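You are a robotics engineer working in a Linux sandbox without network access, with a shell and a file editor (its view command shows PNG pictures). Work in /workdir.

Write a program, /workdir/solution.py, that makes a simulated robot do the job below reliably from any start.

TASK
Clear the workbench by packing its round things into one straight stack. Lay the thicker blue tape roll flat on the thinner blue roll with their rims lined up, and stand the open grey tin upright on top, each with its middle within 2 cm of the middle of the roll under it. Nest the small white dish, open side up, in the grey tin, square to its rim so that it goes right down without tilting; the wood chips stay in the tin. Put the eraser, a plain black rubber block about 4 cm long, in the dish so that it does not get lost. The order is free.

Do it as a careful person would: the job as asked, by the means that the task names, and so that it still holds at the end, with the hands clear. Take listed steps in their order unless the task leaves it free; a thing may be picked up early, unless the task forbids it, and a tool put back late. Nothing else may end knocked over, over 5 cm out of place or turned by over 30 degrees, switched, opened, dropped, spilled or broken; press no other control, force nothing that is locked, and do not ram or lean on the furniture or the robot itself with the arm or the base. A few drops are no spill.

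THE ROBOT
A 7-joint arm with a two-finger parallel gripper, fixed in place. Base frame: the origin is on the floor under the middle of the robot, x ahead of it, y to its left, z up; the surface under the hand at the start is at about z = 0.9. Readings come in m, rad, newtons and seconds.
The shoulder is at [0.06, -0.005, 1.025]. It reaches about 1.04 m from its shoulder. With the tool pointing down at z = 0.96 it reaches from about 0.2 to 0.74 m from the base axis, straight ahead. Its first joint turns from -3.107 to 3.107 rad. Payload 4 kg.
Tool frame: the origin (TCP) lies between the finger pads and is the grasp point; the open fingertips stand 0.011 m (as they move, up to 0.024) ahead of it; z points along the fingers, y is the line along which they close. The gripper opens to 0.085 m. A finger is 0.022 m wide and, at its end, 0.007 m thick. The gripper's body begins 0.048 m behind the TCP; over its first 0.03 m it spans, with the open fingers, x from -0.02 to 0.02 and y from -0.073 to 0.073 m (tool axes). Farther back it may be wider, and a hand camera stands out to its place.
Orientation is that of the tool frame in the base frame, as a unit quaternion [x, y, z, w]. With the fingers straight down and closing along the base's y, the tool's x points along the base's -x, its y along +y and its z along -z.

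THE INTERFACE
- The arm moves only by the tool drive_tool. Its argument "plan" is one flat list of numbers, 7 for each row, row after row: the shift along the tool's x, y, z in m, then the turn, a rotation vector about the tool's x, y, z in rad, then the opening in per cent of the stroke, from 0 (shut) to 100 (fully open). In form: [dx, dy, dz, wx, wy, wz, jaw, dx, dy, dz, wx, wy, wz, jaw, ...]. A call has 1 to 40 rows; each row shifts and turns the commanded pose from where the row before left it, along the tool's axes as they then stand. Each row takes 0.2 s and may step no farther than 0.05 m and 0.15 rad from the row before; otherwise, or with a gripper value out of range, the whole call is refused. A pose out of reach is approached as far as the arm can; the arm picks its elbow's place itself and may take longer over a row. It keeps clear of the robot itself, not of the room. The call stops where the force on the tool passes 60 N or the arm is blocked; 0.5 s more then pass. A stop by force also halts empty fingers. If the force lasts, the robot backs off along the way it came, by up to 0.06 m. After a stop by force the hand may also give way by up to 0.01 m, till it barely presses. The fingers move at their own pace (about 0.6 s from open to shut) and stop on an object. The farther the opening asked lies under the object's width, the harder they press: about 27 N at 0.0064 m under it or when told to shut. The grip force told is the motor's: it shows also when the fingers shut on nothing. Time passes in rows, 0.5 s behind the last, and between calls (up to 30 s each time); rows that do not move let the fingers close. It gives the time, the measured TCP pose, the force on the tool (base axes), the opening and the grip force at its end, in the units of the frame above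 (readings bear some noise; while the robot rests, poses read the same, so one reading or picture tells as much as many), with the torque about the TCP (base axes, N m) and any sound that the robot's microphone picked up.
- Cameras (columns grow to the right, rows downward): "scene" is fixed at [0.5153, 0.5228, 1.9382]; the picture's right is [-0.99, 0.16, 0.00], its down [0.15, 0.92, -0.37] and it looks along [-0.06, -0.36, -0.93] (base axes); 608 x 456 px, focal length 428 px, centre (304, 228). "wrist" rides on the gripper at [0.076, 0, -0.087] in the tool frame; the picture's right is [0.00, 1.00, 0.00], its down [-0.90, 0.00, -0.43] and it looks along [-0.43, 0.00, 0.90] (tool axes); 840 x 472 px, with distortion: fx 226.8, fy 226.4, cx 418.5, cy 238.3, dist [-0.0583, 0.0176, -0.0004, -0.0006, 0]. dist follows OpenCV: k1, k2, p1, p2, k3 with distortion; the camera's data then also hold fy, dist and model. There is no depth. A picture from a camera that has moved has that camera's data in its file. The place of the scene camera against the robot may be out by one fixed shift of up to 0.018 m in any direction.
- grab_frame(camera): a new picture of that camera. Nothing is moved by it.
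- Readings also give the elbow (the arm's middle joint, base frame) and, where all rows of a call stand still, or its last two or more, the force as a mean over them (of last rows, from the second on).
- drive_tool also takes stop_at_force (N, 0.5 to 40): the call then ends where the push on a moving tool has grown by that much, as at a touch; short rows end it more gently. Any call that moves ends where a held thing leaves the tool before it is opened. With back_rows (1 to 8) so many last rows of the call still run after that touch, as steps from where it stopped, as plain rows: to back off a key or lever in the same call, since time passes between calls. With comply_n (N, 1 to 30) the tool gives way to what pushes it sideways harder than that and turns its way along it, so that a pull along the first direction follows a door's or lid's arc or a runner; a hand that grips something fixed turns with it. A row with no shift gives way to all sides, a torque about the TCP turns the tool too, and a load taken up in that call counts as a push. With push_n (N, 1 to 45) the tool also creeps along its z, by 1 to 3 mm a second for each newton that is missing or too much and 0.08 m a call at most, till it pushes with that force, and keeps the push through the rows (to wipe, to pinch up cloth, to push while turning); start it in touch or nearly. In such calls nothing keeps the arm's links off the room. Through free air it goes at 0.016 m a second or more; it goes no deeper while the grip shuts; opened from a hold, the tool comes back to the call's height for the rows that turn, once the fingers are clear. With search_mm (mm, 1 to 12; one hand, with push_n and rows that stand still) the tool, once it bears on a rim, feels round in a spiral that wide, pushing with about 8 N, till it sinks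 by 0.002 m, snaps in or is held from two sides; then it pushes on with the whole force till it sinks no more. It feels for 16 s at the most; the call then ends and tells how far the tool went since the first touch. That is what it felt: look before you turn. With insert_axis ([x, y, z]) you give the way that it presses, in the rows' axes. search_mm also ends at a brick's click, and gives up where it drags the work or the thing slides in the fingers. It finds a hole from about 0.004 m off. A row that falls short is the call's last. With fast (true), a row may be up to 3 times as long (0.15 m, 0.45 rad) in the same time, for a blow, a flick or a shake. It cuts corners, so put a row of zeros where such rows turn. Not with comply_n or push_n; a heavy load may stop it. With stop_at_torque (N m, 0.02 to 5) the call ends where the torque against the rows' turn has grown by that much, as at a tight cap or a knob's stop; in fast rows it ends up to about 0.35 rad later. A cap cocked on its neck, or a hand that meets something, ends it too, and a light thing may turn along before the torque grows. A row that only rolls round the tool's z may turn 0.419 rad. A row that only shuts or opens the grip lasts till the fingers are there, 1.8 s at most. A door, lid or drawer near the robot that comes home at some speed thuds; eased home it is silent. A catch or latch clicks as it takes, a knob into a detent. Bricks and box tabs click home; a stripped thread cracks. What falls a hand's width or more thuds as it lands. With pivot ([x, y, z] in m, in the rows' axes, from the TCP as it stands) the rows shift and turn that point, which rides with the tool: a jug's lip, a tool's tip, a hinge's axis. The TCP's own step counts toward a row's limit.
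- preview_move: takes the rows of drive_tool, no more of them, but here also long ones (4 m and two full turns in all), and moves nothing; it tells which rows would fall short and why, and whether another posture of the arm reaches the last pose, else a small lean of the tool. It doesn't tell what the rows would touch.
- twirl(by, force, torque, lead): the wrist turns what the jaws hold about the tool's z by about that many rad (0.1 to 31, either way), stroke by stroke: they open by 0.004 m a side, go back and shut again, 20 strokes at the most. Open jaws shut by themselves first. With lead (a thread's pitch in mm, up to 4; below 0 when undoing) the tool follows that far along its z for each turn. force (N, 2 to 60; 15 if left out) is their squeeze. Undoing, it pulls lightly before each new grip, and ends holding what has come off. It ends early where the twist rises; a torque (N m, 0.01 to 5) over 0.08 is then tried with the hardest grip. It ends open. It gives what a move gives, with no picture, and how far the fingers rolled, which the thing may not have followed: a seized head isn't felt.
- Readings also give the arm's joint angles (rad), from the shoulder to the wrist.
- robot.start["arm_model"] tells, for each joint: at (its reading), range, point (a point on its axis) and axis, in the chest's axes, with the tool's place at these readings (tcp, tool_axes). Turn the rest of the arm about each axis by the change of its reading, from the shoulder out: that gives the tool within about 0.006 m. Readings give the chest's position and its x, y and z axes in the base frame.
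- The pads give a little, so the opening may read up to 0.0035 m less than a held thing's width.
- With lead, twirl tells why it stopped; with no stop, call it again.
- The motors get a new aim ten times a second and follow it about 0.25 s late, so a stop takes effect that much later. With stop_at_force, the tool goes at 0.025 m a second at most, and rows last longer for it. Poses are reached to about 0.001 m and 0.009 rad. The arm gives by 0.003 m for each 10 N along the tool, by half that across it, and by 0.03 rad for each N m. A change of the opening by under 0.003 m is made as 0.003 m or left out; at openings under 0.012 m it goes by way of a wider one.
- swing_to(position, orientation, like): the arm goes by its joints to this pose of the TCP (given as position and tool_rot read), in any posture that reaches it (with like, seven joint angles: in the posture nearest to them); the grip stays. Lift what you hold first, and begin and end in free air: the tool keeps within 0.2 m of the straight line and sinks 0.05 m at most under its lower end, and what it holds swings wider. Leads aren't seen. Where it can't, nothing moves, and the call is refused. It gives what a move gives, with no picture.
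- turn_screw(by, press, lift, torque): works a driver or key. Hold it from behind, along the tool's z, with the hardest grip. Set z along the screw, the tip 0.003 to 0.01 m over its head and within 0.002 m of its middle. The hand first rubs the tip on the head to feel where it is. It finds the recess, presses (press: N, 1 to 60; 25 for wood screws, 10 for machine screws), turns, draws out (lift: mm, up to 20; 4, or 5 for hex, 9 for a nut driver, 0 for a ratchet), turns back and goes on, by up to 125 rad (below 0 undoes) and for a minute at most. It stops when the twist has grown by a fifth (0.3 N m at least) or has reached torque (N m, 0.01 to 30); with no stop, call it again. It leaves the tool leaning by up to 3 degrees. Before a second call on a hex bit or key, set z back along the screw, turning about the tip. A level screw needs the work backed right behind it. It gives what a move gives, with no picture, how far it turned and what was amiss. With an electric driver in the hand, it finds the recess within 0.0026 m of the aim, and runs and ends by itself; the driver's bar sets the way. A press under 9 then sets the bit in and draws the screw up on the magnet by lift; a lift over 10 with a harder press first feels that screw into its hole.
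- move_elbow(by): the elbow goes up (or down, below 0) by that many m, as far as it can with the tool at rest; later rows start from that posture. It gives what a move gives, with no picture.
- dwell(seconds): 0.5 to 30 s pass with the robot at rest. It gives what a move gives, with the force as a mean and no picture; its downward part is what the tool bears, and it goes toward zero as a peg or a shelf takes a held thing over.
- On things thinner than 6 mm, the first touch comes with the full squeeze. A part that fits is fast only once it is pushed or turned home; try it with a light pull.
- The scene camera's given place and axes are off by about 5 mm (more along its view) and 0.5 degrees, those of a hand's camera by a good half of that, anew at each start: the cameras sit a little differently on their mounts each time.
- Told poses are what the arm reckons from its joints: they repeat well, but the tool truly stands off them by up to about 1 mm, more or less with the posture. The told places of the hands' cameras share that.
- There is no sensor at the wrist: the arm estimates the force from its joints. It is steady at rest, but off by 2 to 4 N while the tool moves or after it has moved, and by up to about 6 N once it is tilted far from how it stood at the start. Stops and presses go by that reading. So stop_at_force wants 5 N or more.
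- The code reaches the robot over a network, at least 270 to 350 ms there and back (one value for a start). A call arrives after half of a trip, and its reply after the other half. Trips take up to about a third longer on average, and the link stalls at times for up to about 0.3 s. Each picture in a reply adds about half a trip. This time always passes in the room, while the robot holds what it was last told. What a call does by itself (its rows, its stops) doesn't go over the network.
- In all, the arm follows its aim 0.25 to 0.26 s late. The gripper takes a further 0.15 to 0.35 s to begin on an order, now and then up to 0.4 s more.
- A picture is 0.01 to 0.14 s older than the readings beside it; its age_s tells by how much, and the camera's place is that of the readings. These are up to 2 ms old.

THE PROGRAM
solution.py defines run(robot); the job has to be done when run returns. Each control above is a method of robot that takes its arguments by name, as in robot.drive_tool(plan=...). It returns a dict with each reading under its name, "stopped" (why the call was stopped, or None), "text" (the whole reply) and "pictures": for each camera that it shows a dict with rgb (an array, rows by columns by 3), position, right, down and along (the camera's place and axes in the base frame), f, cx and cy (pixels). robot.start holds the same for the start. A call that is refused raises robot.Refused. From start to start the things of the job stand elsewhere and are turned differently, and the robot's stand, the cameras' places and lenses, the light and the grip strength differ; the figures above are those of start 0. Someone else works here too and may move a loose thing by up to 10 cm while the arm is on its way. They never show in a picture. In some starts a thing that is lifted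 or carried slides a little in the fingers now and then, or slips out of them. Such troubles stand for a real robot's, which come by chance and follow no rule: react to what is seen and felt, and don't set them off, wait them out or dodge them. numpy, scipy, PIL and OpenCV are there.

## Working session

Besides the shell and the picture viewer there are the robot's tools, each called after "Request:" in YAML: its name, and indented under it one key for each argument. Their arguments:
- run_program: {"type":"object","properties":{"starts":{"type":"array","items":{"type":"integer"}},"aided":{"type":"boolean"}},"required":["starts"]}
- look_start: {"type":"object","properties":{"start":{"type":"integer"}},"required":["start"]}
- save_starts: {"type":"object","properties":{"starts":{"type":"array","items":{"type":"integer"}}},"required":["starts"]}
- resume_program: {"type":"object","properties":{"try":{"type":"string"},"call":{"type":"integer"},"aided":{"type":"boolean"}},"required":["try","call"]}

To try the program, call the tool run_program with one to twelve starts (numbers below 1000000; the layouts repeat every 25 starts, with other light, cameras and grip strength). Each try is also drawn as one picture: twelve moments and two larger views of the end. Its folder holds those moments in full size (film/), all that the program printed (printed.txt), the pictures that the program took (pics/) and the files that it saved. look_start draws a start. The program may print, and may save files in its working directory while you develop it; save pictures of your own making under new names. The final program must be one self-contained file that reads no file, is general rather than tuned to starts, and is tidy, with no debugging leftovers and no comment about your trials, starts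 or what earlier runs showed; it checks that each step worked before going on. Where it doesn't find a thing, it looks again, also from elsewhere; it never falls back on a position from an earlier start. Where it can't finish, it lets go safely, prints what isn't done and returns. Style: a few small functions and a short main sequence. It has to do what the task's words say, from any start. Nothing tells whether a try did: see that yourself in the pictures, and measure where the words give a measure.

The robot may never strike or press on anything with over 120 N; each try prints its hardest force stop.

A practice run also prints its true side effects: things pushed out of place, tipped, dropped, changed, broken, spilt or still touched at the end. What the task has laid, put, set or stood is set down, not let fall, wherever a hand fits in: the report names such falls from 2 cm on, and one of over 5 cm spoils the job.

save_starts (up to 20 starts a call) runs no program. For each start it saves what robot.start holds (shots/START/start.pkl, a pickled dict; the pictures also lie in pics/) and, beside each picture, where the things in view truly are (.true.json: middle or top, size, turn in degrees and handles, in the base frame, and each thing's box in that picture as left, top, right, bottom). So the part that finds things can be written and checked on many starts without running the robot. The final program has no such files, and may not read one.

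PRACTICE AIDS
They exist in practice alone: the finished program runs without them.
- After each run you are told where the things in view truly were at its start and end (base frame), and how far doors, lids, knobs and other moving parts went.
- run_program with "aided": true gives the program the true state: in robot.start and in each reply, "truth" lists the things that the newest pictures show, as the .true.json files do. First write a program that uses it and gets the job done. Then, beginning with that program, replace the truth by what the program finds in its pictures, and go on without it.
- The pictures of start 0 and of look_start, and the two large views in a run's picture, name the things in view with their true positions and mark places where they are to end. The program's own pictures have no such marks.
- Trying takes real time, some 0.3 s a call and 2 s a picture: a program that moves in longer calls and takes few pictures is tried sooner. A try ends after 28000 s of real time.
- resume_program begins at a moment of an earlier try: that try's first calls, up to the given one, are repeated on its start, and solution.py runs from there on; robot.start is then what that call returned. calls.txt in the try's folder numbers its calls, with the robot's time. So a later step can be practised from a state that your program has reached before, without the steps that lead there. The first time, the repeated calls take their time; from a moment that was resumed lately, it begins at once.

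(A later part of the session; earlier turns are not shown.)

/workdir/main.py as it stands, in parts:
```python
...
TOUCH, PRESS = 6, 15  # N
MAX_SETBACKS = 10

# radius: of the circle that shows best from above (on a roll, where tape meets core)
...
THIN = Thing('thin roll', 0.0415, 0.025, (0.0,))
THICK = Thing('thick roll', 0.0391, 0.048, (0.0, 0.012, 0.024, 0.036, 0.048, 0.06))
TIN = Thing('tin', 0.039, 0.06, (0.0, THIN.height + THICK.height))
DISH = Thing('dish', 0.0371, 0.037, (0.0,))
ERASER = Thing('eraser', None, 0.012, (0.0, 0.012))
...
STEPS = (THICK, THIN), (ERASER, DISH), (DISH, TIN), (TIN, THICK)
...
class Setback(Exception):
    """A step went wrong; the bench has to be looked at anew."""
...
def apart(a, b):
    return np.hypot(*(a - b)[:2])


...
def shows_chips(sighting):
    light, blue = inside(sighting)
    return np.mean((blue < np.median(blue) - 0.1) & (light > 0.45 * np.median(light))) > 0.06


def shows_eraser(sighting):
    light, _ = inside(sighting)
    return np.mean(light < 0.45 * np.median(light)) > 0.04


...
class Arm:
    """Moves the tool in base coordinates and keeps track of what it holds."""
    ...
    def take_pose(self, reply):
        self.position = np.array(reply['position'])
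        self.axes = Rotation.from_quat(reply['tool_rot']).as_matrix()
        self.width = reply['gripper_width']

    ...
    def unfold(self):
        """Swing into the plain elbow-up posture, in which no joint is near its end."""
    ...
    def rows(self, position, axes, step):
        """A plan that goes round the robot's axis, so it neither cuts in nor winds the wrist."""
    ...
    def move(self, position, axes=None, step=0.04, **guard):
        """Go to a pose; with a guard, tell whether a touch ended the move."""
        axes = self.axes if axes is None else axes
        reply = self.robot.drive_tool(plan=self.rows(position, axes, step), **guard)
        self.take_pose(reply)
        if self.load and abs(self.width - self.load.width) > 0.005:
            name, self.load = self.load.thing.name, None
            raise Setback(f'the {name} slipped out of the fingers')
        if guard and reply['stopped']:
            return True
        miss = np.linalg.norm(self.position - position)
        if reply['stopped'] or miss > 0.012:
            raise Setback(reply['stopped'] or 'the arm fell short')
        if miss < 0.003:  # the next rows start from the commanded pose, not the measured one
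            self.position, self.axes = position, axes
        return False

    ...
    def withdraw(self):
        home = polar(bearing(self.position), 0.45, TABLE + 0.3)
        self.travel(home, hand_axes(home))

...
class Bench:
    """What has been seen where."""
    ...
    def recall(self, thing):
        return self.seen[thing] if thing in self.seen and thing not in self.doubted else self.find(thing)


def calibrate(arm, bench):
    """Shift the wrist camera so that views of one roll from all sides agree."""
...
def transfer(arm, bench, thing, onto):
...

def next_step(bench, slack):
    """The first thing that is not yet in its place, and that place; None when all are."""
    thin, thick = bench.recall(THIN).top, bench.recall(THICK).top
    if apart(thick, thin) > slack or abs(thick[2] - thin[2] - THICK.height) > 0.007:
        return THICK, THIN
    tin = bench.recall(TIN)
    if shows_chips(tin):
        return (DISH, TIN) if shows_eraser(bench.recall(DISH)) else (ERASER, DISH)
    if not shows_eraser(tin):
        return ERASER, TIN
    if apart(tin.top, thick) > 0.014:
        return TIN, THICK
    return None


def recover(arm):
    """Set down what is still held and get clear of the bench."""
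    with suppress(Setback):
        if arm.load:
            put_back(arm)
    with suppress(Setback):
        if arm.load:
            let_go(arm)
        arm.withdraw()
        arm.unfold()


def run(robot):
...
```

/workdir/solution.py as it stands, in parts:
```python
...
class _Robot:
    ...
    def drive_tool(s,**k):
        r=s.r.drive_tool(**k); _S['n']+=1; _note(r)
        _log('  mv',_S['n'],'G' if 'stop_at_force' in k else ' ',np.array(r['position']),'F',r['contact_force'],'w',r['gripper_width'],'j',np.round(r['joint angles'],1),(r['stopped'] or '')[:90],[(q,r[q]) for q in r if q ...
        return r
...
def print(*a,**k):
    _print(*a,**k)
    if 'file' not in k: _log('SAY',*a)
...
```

```bash
cd /workdir && cat show.sh brief.sh debug.py; grep -n "" runs/021_start4/printed.txt | sed -n 1,400p | awk -F: '{print}' | grep -E "^[0-9]+: ?1[3-6][0-9]\." | cut -c1-220
```

```text
for d in "$@"; do echo "== $d"; grep -vE "  mv .*\] +$|  mv .*changed by as much|    fit .*share (1.00|0.9)|swing|PICK |LETGO" $d/log.txt | sed 's/  */ /g; s/\[ /[/g' | cut -c1-${W:-150}; done
for d in "$@"; do echo "== $d"; grep -E "SAY|MOVED|RESULT|INHAND|heard|blocked|short" $d/log.txt | grep -v "SAY Done" | grep -vE "MOVED (dish|eraser).* after 0.0[0-3]|INHAND slide \[ *-?[0-3]\.[0-9]* +-?[0-3]\.[0-9]* +-?[0-3]\.[0-9]* *\].* t[0-4]$" | sed 's/  */ /g; s/\[ /[/g; s/ \]/]/g' | cut -c1-${W:-170}; done


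# ======================= practice logging only =======================
import json as _json, time as _time
np.set_printoptions(precision=4,suppress=True,linewidth=200)
_N={'thick roll':'blue masking tape roll','thin roll':'masking tape','tin':'scrap tin','dish':'white oil dish','eraser':'black eraser'}
_T={}; _S={'arm':None,'n':0,'t':0}
def _log(*a):
    with open('log.txt','a') as f: print('%5.1f'%_S['t'],*a,file=f)
def _mm(v): return (np.asarray(v)*1000).round(1)
def _top(th): return np.array(_T[th.name]['centre'])+UP*th.height/2 if th.name in _T else np.zeros(3)
def _note(r):
    a=_S['arm']; _S['t']=r.get('time_s',_S['t'])
    for t in r.get('truth',[]):
        for k,n in _N.items():
            if t['name']==n:
                held=a.load.thing.name if a and a.load else None
                if k in _T and k!=held and (held,k) not in (('dish','eraser'),('tin','eraser'),('tin','dish')) and np.linalg.norm(np.subtract(t['centre'],_T[k]['centre']))>0.006:
                    _log('MOVED',k,_T[k]['centre'],t['centre'],'tilt',t['tilt'],'tcp before %.3f after %.3f'%(np.linalg.norm(_T[k]['centre']-a.position),np.linalg.norm(np.subtract(_T[k]['centre'],r.get('position',a.position)))))
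                _T[k]=t
class _Robot:
    def __init__(s,r): s.r=r; s.start=r.start; s.Refused=r.Refused; _note(r.start)
    def drive_tool(s,**k):
        r=s.r.drive_tool(**k); _S['n']+=1; _note(r)
        _log('  mv',_S['n'],'G' if 'stop_at_force' in k else ' ',np.array(r['position']),'F',r['contact_force'],'w',r['gripper_width'],'j',np.round(r['joint angles'],1),(r['stopped'] or '')[:90],[(q,r[q]) for q in r if q not in s.start and q[:6] not in('joints','mean f','stoppe')] or '')
        return r
    def swing_to(s,**k):
        r=s.r.swing_to(**k); _S['n']+=1; _note(r); _log('swing',np.round(r['joint angles'],1),r['stopped']); return r
    def grab_frame(s,**k):
        r=s.r.grab_frame(**k); _S['n']+=1; _note(r); a=_S['arm']
        with open('pics.jsonl','a') as f: f.write(_json.dumps(dict(n=_S['n'],cam=k['camera'],p=a.position.tolist(),R=a.axes.tolist(),w=a.width,shift=a.camera_shift.tolist(),want=_S.get('want'),held=a.load and a.load.thing.name,truth=_T))+'\n')
        return r
def _state(*names):
    return ' | '.join('%s %s t%s'%(k,_T[k]['centre'],_T[k]['tilt']) for k in names if k in _T)
_init=Arm.__init__
def _i(s,r): _init(s,r); _S['arm']=s
Arm.__init__=_i
_find=Bench.find
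def _f(s,th):
    _S['want']=th.name; n=_S['n']; r=_find(s,th)
    ex=''
    if th is ERASER and 'eraser' in _T: ex='yaw err %.1f'%((np.degrees(r.yaw)-_T['eraser']['yaw']+90)%180-90)
    if th in(TIN,DISH):
        l,b=inside(r); ex='chips %.2f dark %.2f'%(np.mean((b<np.median(b)-0.1)&(l>0.45*np.median(l))),np.mean(l<0.45*np.median(l)))
    _log('FOUND',th.name,r.top,'err',_mm(r.top-_top(th)),ex,'calls',_S['n']-n); return r
Bench.find=_f
_fit=fit_rim
def fit_rim(view,th,top):
    r=_fit(view,th,top)
    _log('   fit',th.name,'moved',_mm(r[0]-top),'err',_mm(r[0]-_top(th)),'share %.2f'%r[1])
    return r
_cal=calibrate
def calibrate(a,b): _cal(a,b); _log('CALIB',_mm(a.camera_shift))
_pick=pick
def pick(a,th,s,d):
    _log('PICK',th.name); _pick(a,th,s,d); _log('PICKED tool tilt %.0f'%np.degrees(np.arccos(min(1,-a.axes[2,2]))),'w',a.width,_state(th.name))
_st=Arm.settle
def _s(a,*p,**k):
    r=_st(a,*p,**k); _log('SETTLE %.1f'%(r*1000),a.load.thing.name if a.load else '-',*(['PRESS',_state('dish','tin')] if 'force' in k else [])); return r
Arm.settle=_s
_lg=let_go
def let_go(a):
    k=a.load.thing.name; _log('INHAND slide',_mm(np.array(_T[k]['centre'])-UP*a.load.thing.height/2-a.position-a.axes@a.load.foot),_state(k)); _lg(a); _log('LOOSE',_state(k))
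_print=print
def print(*a,**k):
    _print(*a,**k)
    if 'file' not in k: _log('SAY',*a)
_run=run
def run(robot):
    t=_time.process_time()
    try: _run(_Robot(robot))
    finally:
        _log('END cpu %.0f'%(_time.process_time()-t),_state(*_N))
        if len(_T)==5:
            c={k:np.array(v['centre']) for k,v in _T.items()}
            _log('RESULT',*['%s %s t%s'%(a,_mm(c[a]-c[b]),_T[a]['tilt']) for a,b in (('thick roll','thin roll'),('tin','thick roll'),('dish','tin'),('eraser','dish'))])
```

```bash
cd /workdir && awk '$1>128 && $1<200' runs/021_start4/log.txt | sed 's/  */ /g; s/\[ /[/g' | grep -v "   fit" | cut -c1-170; echo; awk '$1>45 && $1<112' runs/021_start5/log.txt | sed 's/  */ /g; s/\[ /[/g' | cut -c1-150
```

```text
128.3 mv 65 [0.5211 0.061 0.9368] F [-1.5, 0.1, -2.5] w 0.018 j [0.5 0.5 0.6 1.6 -0.3 1.1 0.3] 
129.8 mv 66 [0.5212 0.061 0.9369] F [-1.7, 0.0, -2.4] w 0.0248 j [0.5 0.5 0.6 1.6 -0.3 1.1 0.3] 
131.5 mv 67 [0.521 0.0606 0.972 ] F [-1.4, 1.0, 0.7] w 0.0252 j [0.5 0.5 0.6 1.6 -0.3 1.2 0.3] 
131.5 LOOSE eraser [0.52, 0.061, 0.91] t0
133.3 mv 68 [0.521 0.0603 1.0396] F [-1.0, 0.0, 0.9] w 0.0248 j [0.5 0.4 0.6 1.4 -0.2 1.4 0.2] 
134.6 mv 69 [0.4435 0.0501 1.039 ] F [-0.4, 0.2, 0.4] w 0.0248 j [0.6 0.2 0.6 1.7 -0.1 1.3 0.1] 
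134.6 fit dish moved [0.3 0.1 0.1] err [-0.3 0.5 0.6] share 0.97
134.6 FOUND dish [0.5197 0.0605 0.937 ] err [-0.3 0.5 0.5] chips 0.00 dark 0.13 calls 3
136.3 mv 71 [0.4437 0.0496 1.0392] F [-0.8, 1.6, 0.7] w 0.0248 j [0.6 0.2 0.6 1.7 -0.1 1.3 0.2] 
136.3 fit dish moved [0. -0.1 0.1] err [-0.3 0.4 0.6] share 1.00
136.3 FOUND dish [0.5197 0.0604 0.937 ] err [-0.3 0.4 0.5] chips 0.00 dark 0.11 calls 2
136.3 PICK dish
138.8 mv 73 [0.5193 0.0601 1.0391] F [-1.8, -1.1, -0.9] w 0.0847 j [0.6 0.4 0.6 1.5 -0.2 1.3 0.2] 
143.9 mv 74 G [0.5198 0.0608 0.9571] F [-0.1, 0.0, 0.1] w 0.0847 j [0.5 0.4 0.6 1.7 -0.3 1.1 0.3] 
146.2 mv 75 G [0.5193 0.0603 0.9365] F [-1.9, 1.9, -1.3] w 0.0847 j [0.5 0.5 0.6 1.7 -0.3 1. 0.3] 
146.2 SETTLE -inf -
147.6 mv 76 [0.5194 0.0606 0.9377] F [-1.6, 2.0, 0.6] w 0.0734 j [0.5 0.5 0.6 1.7 -0.3 1. 0.3] 
149.1 mv 77 [0.5189 0.0607 0.9621] F [-0.1, 1.0, -3.9] w 0.0734 j [0.5 0.4 0.6 1.7 -0.3 1.1 0.3] 
149.1 PICKED tool tilt 3 w 0.0734 dish [0.519, 0.061, 0.943] t0
150.8 mv 78 [0.5199 0.0603 1.0397] F [-2.5, 0.2, -2.4] w 0.0734 j [0.5 0.4 0.6 1.5 -0.2 1.3 0.2] 
152.7 mv 79 [0.6152 -0.0886 1.0386] F [0.1, 0.2, -0.2] w 0.0734 j [0.2 0.6 0.7 1.1 -0.4 1.5 0.3] 
152.7 fit tin moved [1. 0.5 5. ] err [-0.7 -0.2 5. ] share 0.79
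152.7 FOUND tin [0.6956 -0.1002 0.96 ] err [-0.4 -0.2 -0. ] chips 0.24 dark 0.00 calls 3
154.9 mv 81 [0.6956 -0.1006 1.0392] F [-3.1, -2.0, -0.5] w 0.0734 j [0. 0.9 0.6 0.6 -0.5 1.7 0.2] 
158.1 mv 82 G [0.6955 -0.1008 1.0043] F [-0.6, 2.8, -2.2] w 0.0734 j [0. 0.9 0.6 0.7 -0.5 1.6 0.2] stopped in row 11: the force on the tool changed by as much as was aske
158.1 SETTLE 28.9 dish
158.1 SAY Setback: the dish did not come to rest on the tin
159.3 mv 83 [0.6949 -0.1006 1.0398] F [0.9, -0.9, -2.5] w 0.0734 j [0. 0.9 0.6 0.6 -0.5 1.7 0.2] 
161.7 mv 84 [0.5187 0.0604 1.0399] F [-0.2, 0.6, -1.1] w 0.0734 j [0.6 0.4 0.6 1.5 -0.2 1.3 0.2] 
166.7 mv 85 G [0.5201 0.0601 0.9572] F [-0.4, 0.8, -0.1] w 0.0734 j [0.5 0.4 0.6 1.7 -0.3 1.1 0.3] 
169.5 mv 86 G [0.52 0.0605 0.938 ] F [-1.8, 0.6, 0.6] w 0.0731 j [0.5 0.5 0.6 1.7 -0.3 1. 0.3] stopped in row 10: the force on the tool changed by as much as was asked; t
169.5 SETTLE 0.6 dish
169.5 INHAND slide [-0. 0.4 -0.1] dish [0.52, 0.061, 0.919] t0
171.0 mv 87 [0.52 0.0605 0.9379] F [-1.1, 0.8, -0.1] w 0.0853 j [0.5 0.5 0.6 1.7 -0.3 1. 0.3] 
172.7 mv 88 [0.5196 0.0598 0.9729] F [-1.5, -0.7, -0.7] w 0.0853 j [0.5 0.4 0.6 1.6 -0.3 1.1 0.3] 
172.7 LOOSE dish [0.52, 0.061, 0.918] t0
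174.3 mv 89 [0.519 0.0607 1.04 ] F [-1.6, 1.7, -0.8] w 0.0853 j [0.5 0.4 0.6 1.5 -0.2 1.3 0.2] 
176.2 mv 90 [0.5038 0.0588 1.1985] F [-0.3, 0.9, -2.5] w 0.0853 j [0.5 0.4 0.6 1. -0.2 1.9 0.2] 
178.0 swing [0.4 0.1 0.3 1.1 -0. 2. 0.1] None
180.1 mv 92 [0.4434 0.0491 1.0384] F [-0.3, 0.4, -0.5] w 0.0853 j [0.4 0.2 0.3 1.7 -0.1 1.3 0.1] 
180.1 fit dish moved [0.5 -1. 0.2] err [0.2 -0.2 0.7] share 0.99
180.1 FOUND dish [0.5202 0.0608 0.937 ] err [0.2 -0.2 0.5] chips 0.00 dark 0.14 calls 2
181.8 mv 94 [0.4435 0.0491 1.0392] F [-0.7, 1.5, 1.0] w 0.0853 j [0.4 0.2 0.3 1.7 -0.1 1.3 0.1] 
181.8 fit dish moved [-0. 0. 0.3] err [0.2 -0.1 0.8] share 0.99
181.8 FOUND dish [0.5202 0.0609 0.937 ] err [0.2 -0.1 0.5] chips 0.00 dark 0.11 calls 2
181.8 PICK dish
183.7 mv 96 [0.5193 0.0596 1.0391] F [-3.0, -0.9, -0.7] w 0.0853 j [0.3 0.3 0.3 1.5 -0.1 1.3 0.1] 
188.7 mv 97 G [0.5194 0.06 0.9567] F [-0.6, 1.5, 0.7] w 0.0853 j [0.3 0.4 0.3 1.6 -0.1 1. 0.1] 
191.0 mv 98 G [0.5187 0.0597 0.9363] F [-0.5, 1.0, 1.0] w 0.0853 j [0.3 0.4 0.3 1.7 -0.1 1. 0.1] 
191.0 SETTLE -inf -
192.5 mv 99 [0.5189 0.0596 0.9366] F [-0.7, -0.3, 1.5] w 0.0731 j [0.3 0.4 0.3 1.7 -0.1 1. 0.1] 
194.0 mv 100 [0.5189 0.0597 0.9613] F [-2.1, 1.6, -3.4] w 0.0731 j [0.3 0.4 0.3 1.6 -0.1 1.1 0.1] 
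194.0 PICKED tool tilt 3 w 0.0731 dish [0.521, 0.06, 0.943] t0
195.7 mv 101 [0.5197 0.06 1.0395] F [-1.4, 0.5, -2.6] w 0.0731 j [0.3 0.3 0.3 1.5 -0.1 1.3 0.1] 
197.6 mv 102 [0.6146 -0.0896 1.0387] F [-0.3, 3.6, -1.1] w 0.0731 j [0. 0.6 0.4 1.1 -0.2 1.4 0.1] 
197.6 fit tin moved [-0. 1.2 5.5] err [-0.4 -0.5 5.5] share 0.82
197.6 FOUND tin [0.696 -0.1005 0.96 ] err [-0. -0.5 -0. ] chips 0.24 dark 0.00 calls 3
199.7 mv 104 [0.6949 -0.1017 1.0385] F [-1.4, 1.0, -1.2] w 0.0731 j [-0.1 0.8 0.3 0.6 -0.3 1.7 0.1] 

 46.0 mv 22 [0.5066 0.3348 1.037 ] F [1.3, 1.8, -0.6] w 0.0451 j [0.8 0.4 0.3 1.4 -0.2 1. 0.3] 
 48.2 mv 23 G [0.5057 0.336 1.0123] F [1.7, 0.9, 0.6] w 0.0451 j [0.8 0.4 0.3 1.5 -0.2 1. 0.3] 
 50.5 mv 24 G [0.507 0.3353 0.9929] F [1.7, -0.2, -0.1] w 0.0451 j [0.8 0.4 0.3 1.5 -0.2 0.9 0.3] 
 50.5 SETTLE -inf -
 52.1 mv 25 [0.507 0.3354 0.9932] F [1.9, 0.2, 0.3] w 0.0165 j [0.8 0.4 0.3 1.5 -0.2 0.9 0.3] 
 53.6 mv 26 [0.5074 0.336 1.0176] F [0.6, -1.0, -2.2] w 0.0157 j [0.9 0.4 0.4 1.5 -0.2 1. 0.3] 
 53.6 PICKED tool tilt 17 w 0.0157 thick roll [0.483, 0.372, 0.976] t1
 54.9 mv 27 [0.5068 0.3356 1.041 ] F [0.3, -0.6, -2.3] w 0.0157 j [0.9 0.4 0.4 1.4 -0.2 1. 0.3] 
 57.6 mv 28 [0.6727 0.0394 1.0402] F [0.4, 1.5, -1.8] w 0.0157 j [0.3 0.6 0.5 1.2 -0.4 1.2 0.3] 
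 57.6 fit thin roll moved [0.7 0.2 -0.6] err [0.6 0.1 -0.1] share 0.99
 57.6 FOUND thin roll [0.7866 0.0581 0.9244] err [0.6 0.1 -0.1] calls 3
 60.0 mv 30 [0.792 0.0155 1.0401] F [0.7, -0.5, -1.4] w 0.0157 j [0.1 0.9 0.4 0.5 -0.4 1.5 0.3] 
 63.5 mv 31 G [0.792 0.016 0.99 ] F [0.8, 1.2, -1.2] w 0.0157 j [0.1 0.9 0.5 0.7 -0.5 1.3 0.3] 
 65.0 mv 32 G [0.7919 0.0158 0.9901] F [0.7, 0.9, -1.0] w 0.0157 j [0.1 0.9 0.5 0.7 -0.5 1.3 0.3] stopped in row 3: the force on the tool changed by a
 65.0 SETTLE 21.5 thick roll
 65.0 SAY Setback: the thick roll did not come to rest on the thin roll
 66.5 mv 33 [0.7913 0.0157 1.0392] F [1.4, 0.3, -3.0] w 0.0157 j [0.1 0.9 0.5 0.5 -0.5 1.5 0.3] 
 69.9 mv 34 [0.5053 0.3341 1.0403] F [2.0, 0.0, -2.4] w 0.0157 j [0.9 0.4 0.4 1.4 -0.2 1. 0.3] 
 72.4 mv 35 G [0.5057 0.3341 1.0119] F [1.3, 0.4, -1.1] w 0.0157 j [0.9 0.4 0.4 1.5 -0.3 1. 0.3] 
 73.9 mv 36 G [0.506 0.3338 1.0112] F [1.7, 0.0, 0.7] w 0.0157 j [0.9 0.4 0.4 1.5 -0.3 1. 0.3] stopped in row 3: the force on the tool changed by as m
 73.9 SETTLE 19.6 thick roll
 73.9 INHAND slide [2.1 2.1 -20.3] thick roll [0.481, 0.37, 0.971] t1
 75.3 mv 37 [0.5055 0.3345 1.011 ] F [1.6, -0.2, 0.9] w 0.0405 j [0.9 0.4 0.4 1.5 -0.3 1. 0.3] 
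 77.0 mv 38 [0.5048 0.3344 1.0472] F [1.6, 0.4, -1.0] w 0.0405 j [0.9 0.4 0.4 1.4 -0.2 1.1 0.3] 
 77.0 LOOSE thick roll [0.481, 0.371, 0.971] t0
 78.9 mv 39 [0.4179 0.2688 1.2003] F [0.0, 0.3, -0.7] w 0.0405 j [0.9 0.4 0.4 0.9 -0.1 1.9 0.1] 
 80.5 swing [0.9 0.1 0.4 1.1 -0. 2. 0.1] None
 82.8 mv 41 [0.4243 0.3189 1.0756] F [-0.3, 0.8, 0.2] w 0.0405 j [0.9 0.4 0.3 1.2 -0.1 1.5 0.1] 
 82.8 fit thick roll moved [0.3 0.5 -0.6] err [-1. -1.1 0.4] share 1.00
 82.8 FOUND thick roll [0.48 0.3699 0.9954] err [-1. -1.1 0.4] calls 2
 84.6 mv 43 [0.4241 0.3188 1.0756] F [-0.3, 0.7, 0.0] w 0.0405 j [0.9 0.4 0.3 1.2 -0.1 1.5 0.1] 
 84.6 fit thick roll moved [0. -0.1 -0.6] err [-0.9 -1.1 0.4] share 1.00
 84.6 FOUND thick roll [0.4801 0.3699 0.9954] err [-0.9 -1.1 0.4] calls 2
 84.6 PICK thick roll
 86.8 mv 45 [0.5079 0.3346 1.0403] F [2.8, 0.3, -0.9] w 0.0451 j [0.8 0.4 0.3 1.4 -0.2 1. 0.2] 
 89.3 mv 46 G [0.5076 0.3354 1.0109] F [0.5, -0.3, -0.3] w 0.0451 j [0.8 0.4 0.3 1.5 -0.2 0.9 0.3] 
 91.6 mv 47 G [0.5078 0.3361 0.9908] F [1.4, 0.6, 1.2] w 0.0451 j [0.8 0.4 0.3 1.6 -0.2 0.9 0.3] 
 91.6 SETTLE -inf -
 93.2 mv 48 [0.508 0.336 0.9915] F [1.4, 0.3, 1.9] w 0.0165 j [0.8 0.4 0.3 1.6 -0.2 0.9 0.3] 
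 94.7 mv 49 [0.5075 0.3352 1.016 ] F [1.4, 1.4, -2.2] w 0.0165 j [0.8 0.4 0.3 1.5 -0.2 0.9 0.2] 
 94.7 PICKED tool tilt 18 w 0.0165 thick roll [0.481, 0.37, 0.995] t1
 96.0 mv 50 [0.5077 0.3352 1.0399] F [-0.2, -0.2, -2.4] w 0.0165 j [0.8 0.4 0.3 1.5 -0.2 1. 0.2] 
 99.4 mv 51 [0.6696 0.0384 1.0396] F [0.9, -1.1, -3.0] w 0.0159 j [0.3 0.5 0.5 1.3 -0.4 1.1 0.4] 
 99.4 fit thin roll moved [0. 0. -0.6] err [0.6 0.2 -0.1] share 1.00
 99.4 FOUND thin roll [0.7866 0.0582 0.9244] err [0.6 0.2 -0.1] calls 3
101.6 mv 53 [0.7908 0.0136 1.0394] F [1.5, -0.8, -2.1] w 0.0157 j [0.1 0.9 0.5 0.6 -0.4 1.4 0.3] 
105.9 mv 54 G [0.7917 0.0133 0.9876] F [1.4, -1.0, -2.6] w 0.0157 j [0.1 0.9 0.4 0.8 -0.4 1.3 0.3] 
107.7 mv 55 G [0.7917 0.0137 0.9777] F [0.8, 0.2, -0.5] w 0.0157 j [0.1 0.9 0.4 0.8 -0.4 1.2 0.3] stopped in row 5: the force on the tool changed by a
107.7 SETTLE 9.2 thick roll
107.7 INHAND slide [2.1 0.2 -1.7] thick roll [0.789, 0.057, 0.956] t8
109.2 MOVED thick roll [0.789, 0.057, 0.956] [0.79, 0.057, 0.949] tilt 0 tcp before 0.049 after 0.049
109.2 mv 56 [0.7919 0.0136 0.9782] F [1.0, 0.4, 0.4] w 0.0405 j [0.1 0.9 0.4 0.8 -0.4 1.2 0.3] 
110.9 mv 57 [0.7913 0.0128 1.0126] F [1.3, -0.4, -1.5] w 0.0405 j [0.1 0.9 0.4 0.7 -0.4 1.3 0.3] 
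110.9 LOOSE thick roll [0.79, 0.057, 0.949] t0
```

```bash
cd /workdir && cp main.py main_v1.py && python3 - <<'E'
s=open('main.py').read()
def rep(a,b):
    global s
    assert s.count(a)==1,a
    s=s.replace(a,b)
rep("MAX_SETBACKS = 10\n","MAX_ATTEMPTS = 15\n")
rep("""        reply = self.robot.drive_tool(plan=self.rows(position, axes, step), **guard)
        self.take_pose(reply)
""","""        try:
            reply = self.robot.drive_tool(plan=self.rows(position, axes, step), **guard)
        except self.robot.Refused as refusal:
            raise Setback(str(refusal)) from refusal
        self.take_pose(reply)
""")
a=s.index("def next_step(");b=s.index("def recover(")
s=s[:a]+'''def steps_left(bench, slack):
    """What remains to be done, as the bench looks now; the rolls may be out of line by slack."""
    thin, thick = bench.recall(THIN).top, bench.recall(THICK).top
    if apart(thick, thin) > slack or abs(thick[2] - thin[2] - THICK.height) > 0.007:
        return STEPS
    tin = bench.recall(TIN)
    if shows_chips(tin):
        return STEPS[2:] if shows_eraser(bench.recall(DISH)) else STEPS[1:]
    if not shows_eraser(tin):
        return (ERASER, TIN), (TIN, THICK)
    return STEPS[3:] if apart(tin.top, thick) > 0.014 else ()


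'''+s[b:]
a=s.index("def run(robot)")
s=s[:a]+'''def run(robot):
    arm = Arm(robot)
    bench = Bench(arm)
    arm.unfold()
    steps = STEPS
    for attempt in range(MAX_ATTEMPTS):
        try:
            if not arm.camera_shift.any():
                calibrate(arm, bench)
            steps = steps_left(bench, 0.004 + 0.001 * attempt)
            if not steps:
                break
            transfer(arm, bench, *steps[0])
        except Setback as trouble:
            print('Setback:', trouble)
            recover(arm)
    with suppress(Setback):
        arm.withdraw()
    undone = ', '.join(f'{thing.name} to {onto.name}' for thing, onto in steps)
    print(f'Not done: {undone}.' if steps else 'Done.')
'''
open('main.py','w').write(s)
E
python3 -m pyflakes main.py 2>&1 | head; awk 'length>110' main.py; python3 -c "import main" && cp main.py solution.py && wc -l solution.py
```

```text
python3.13: No module named pyflakes
614 solution.py
```

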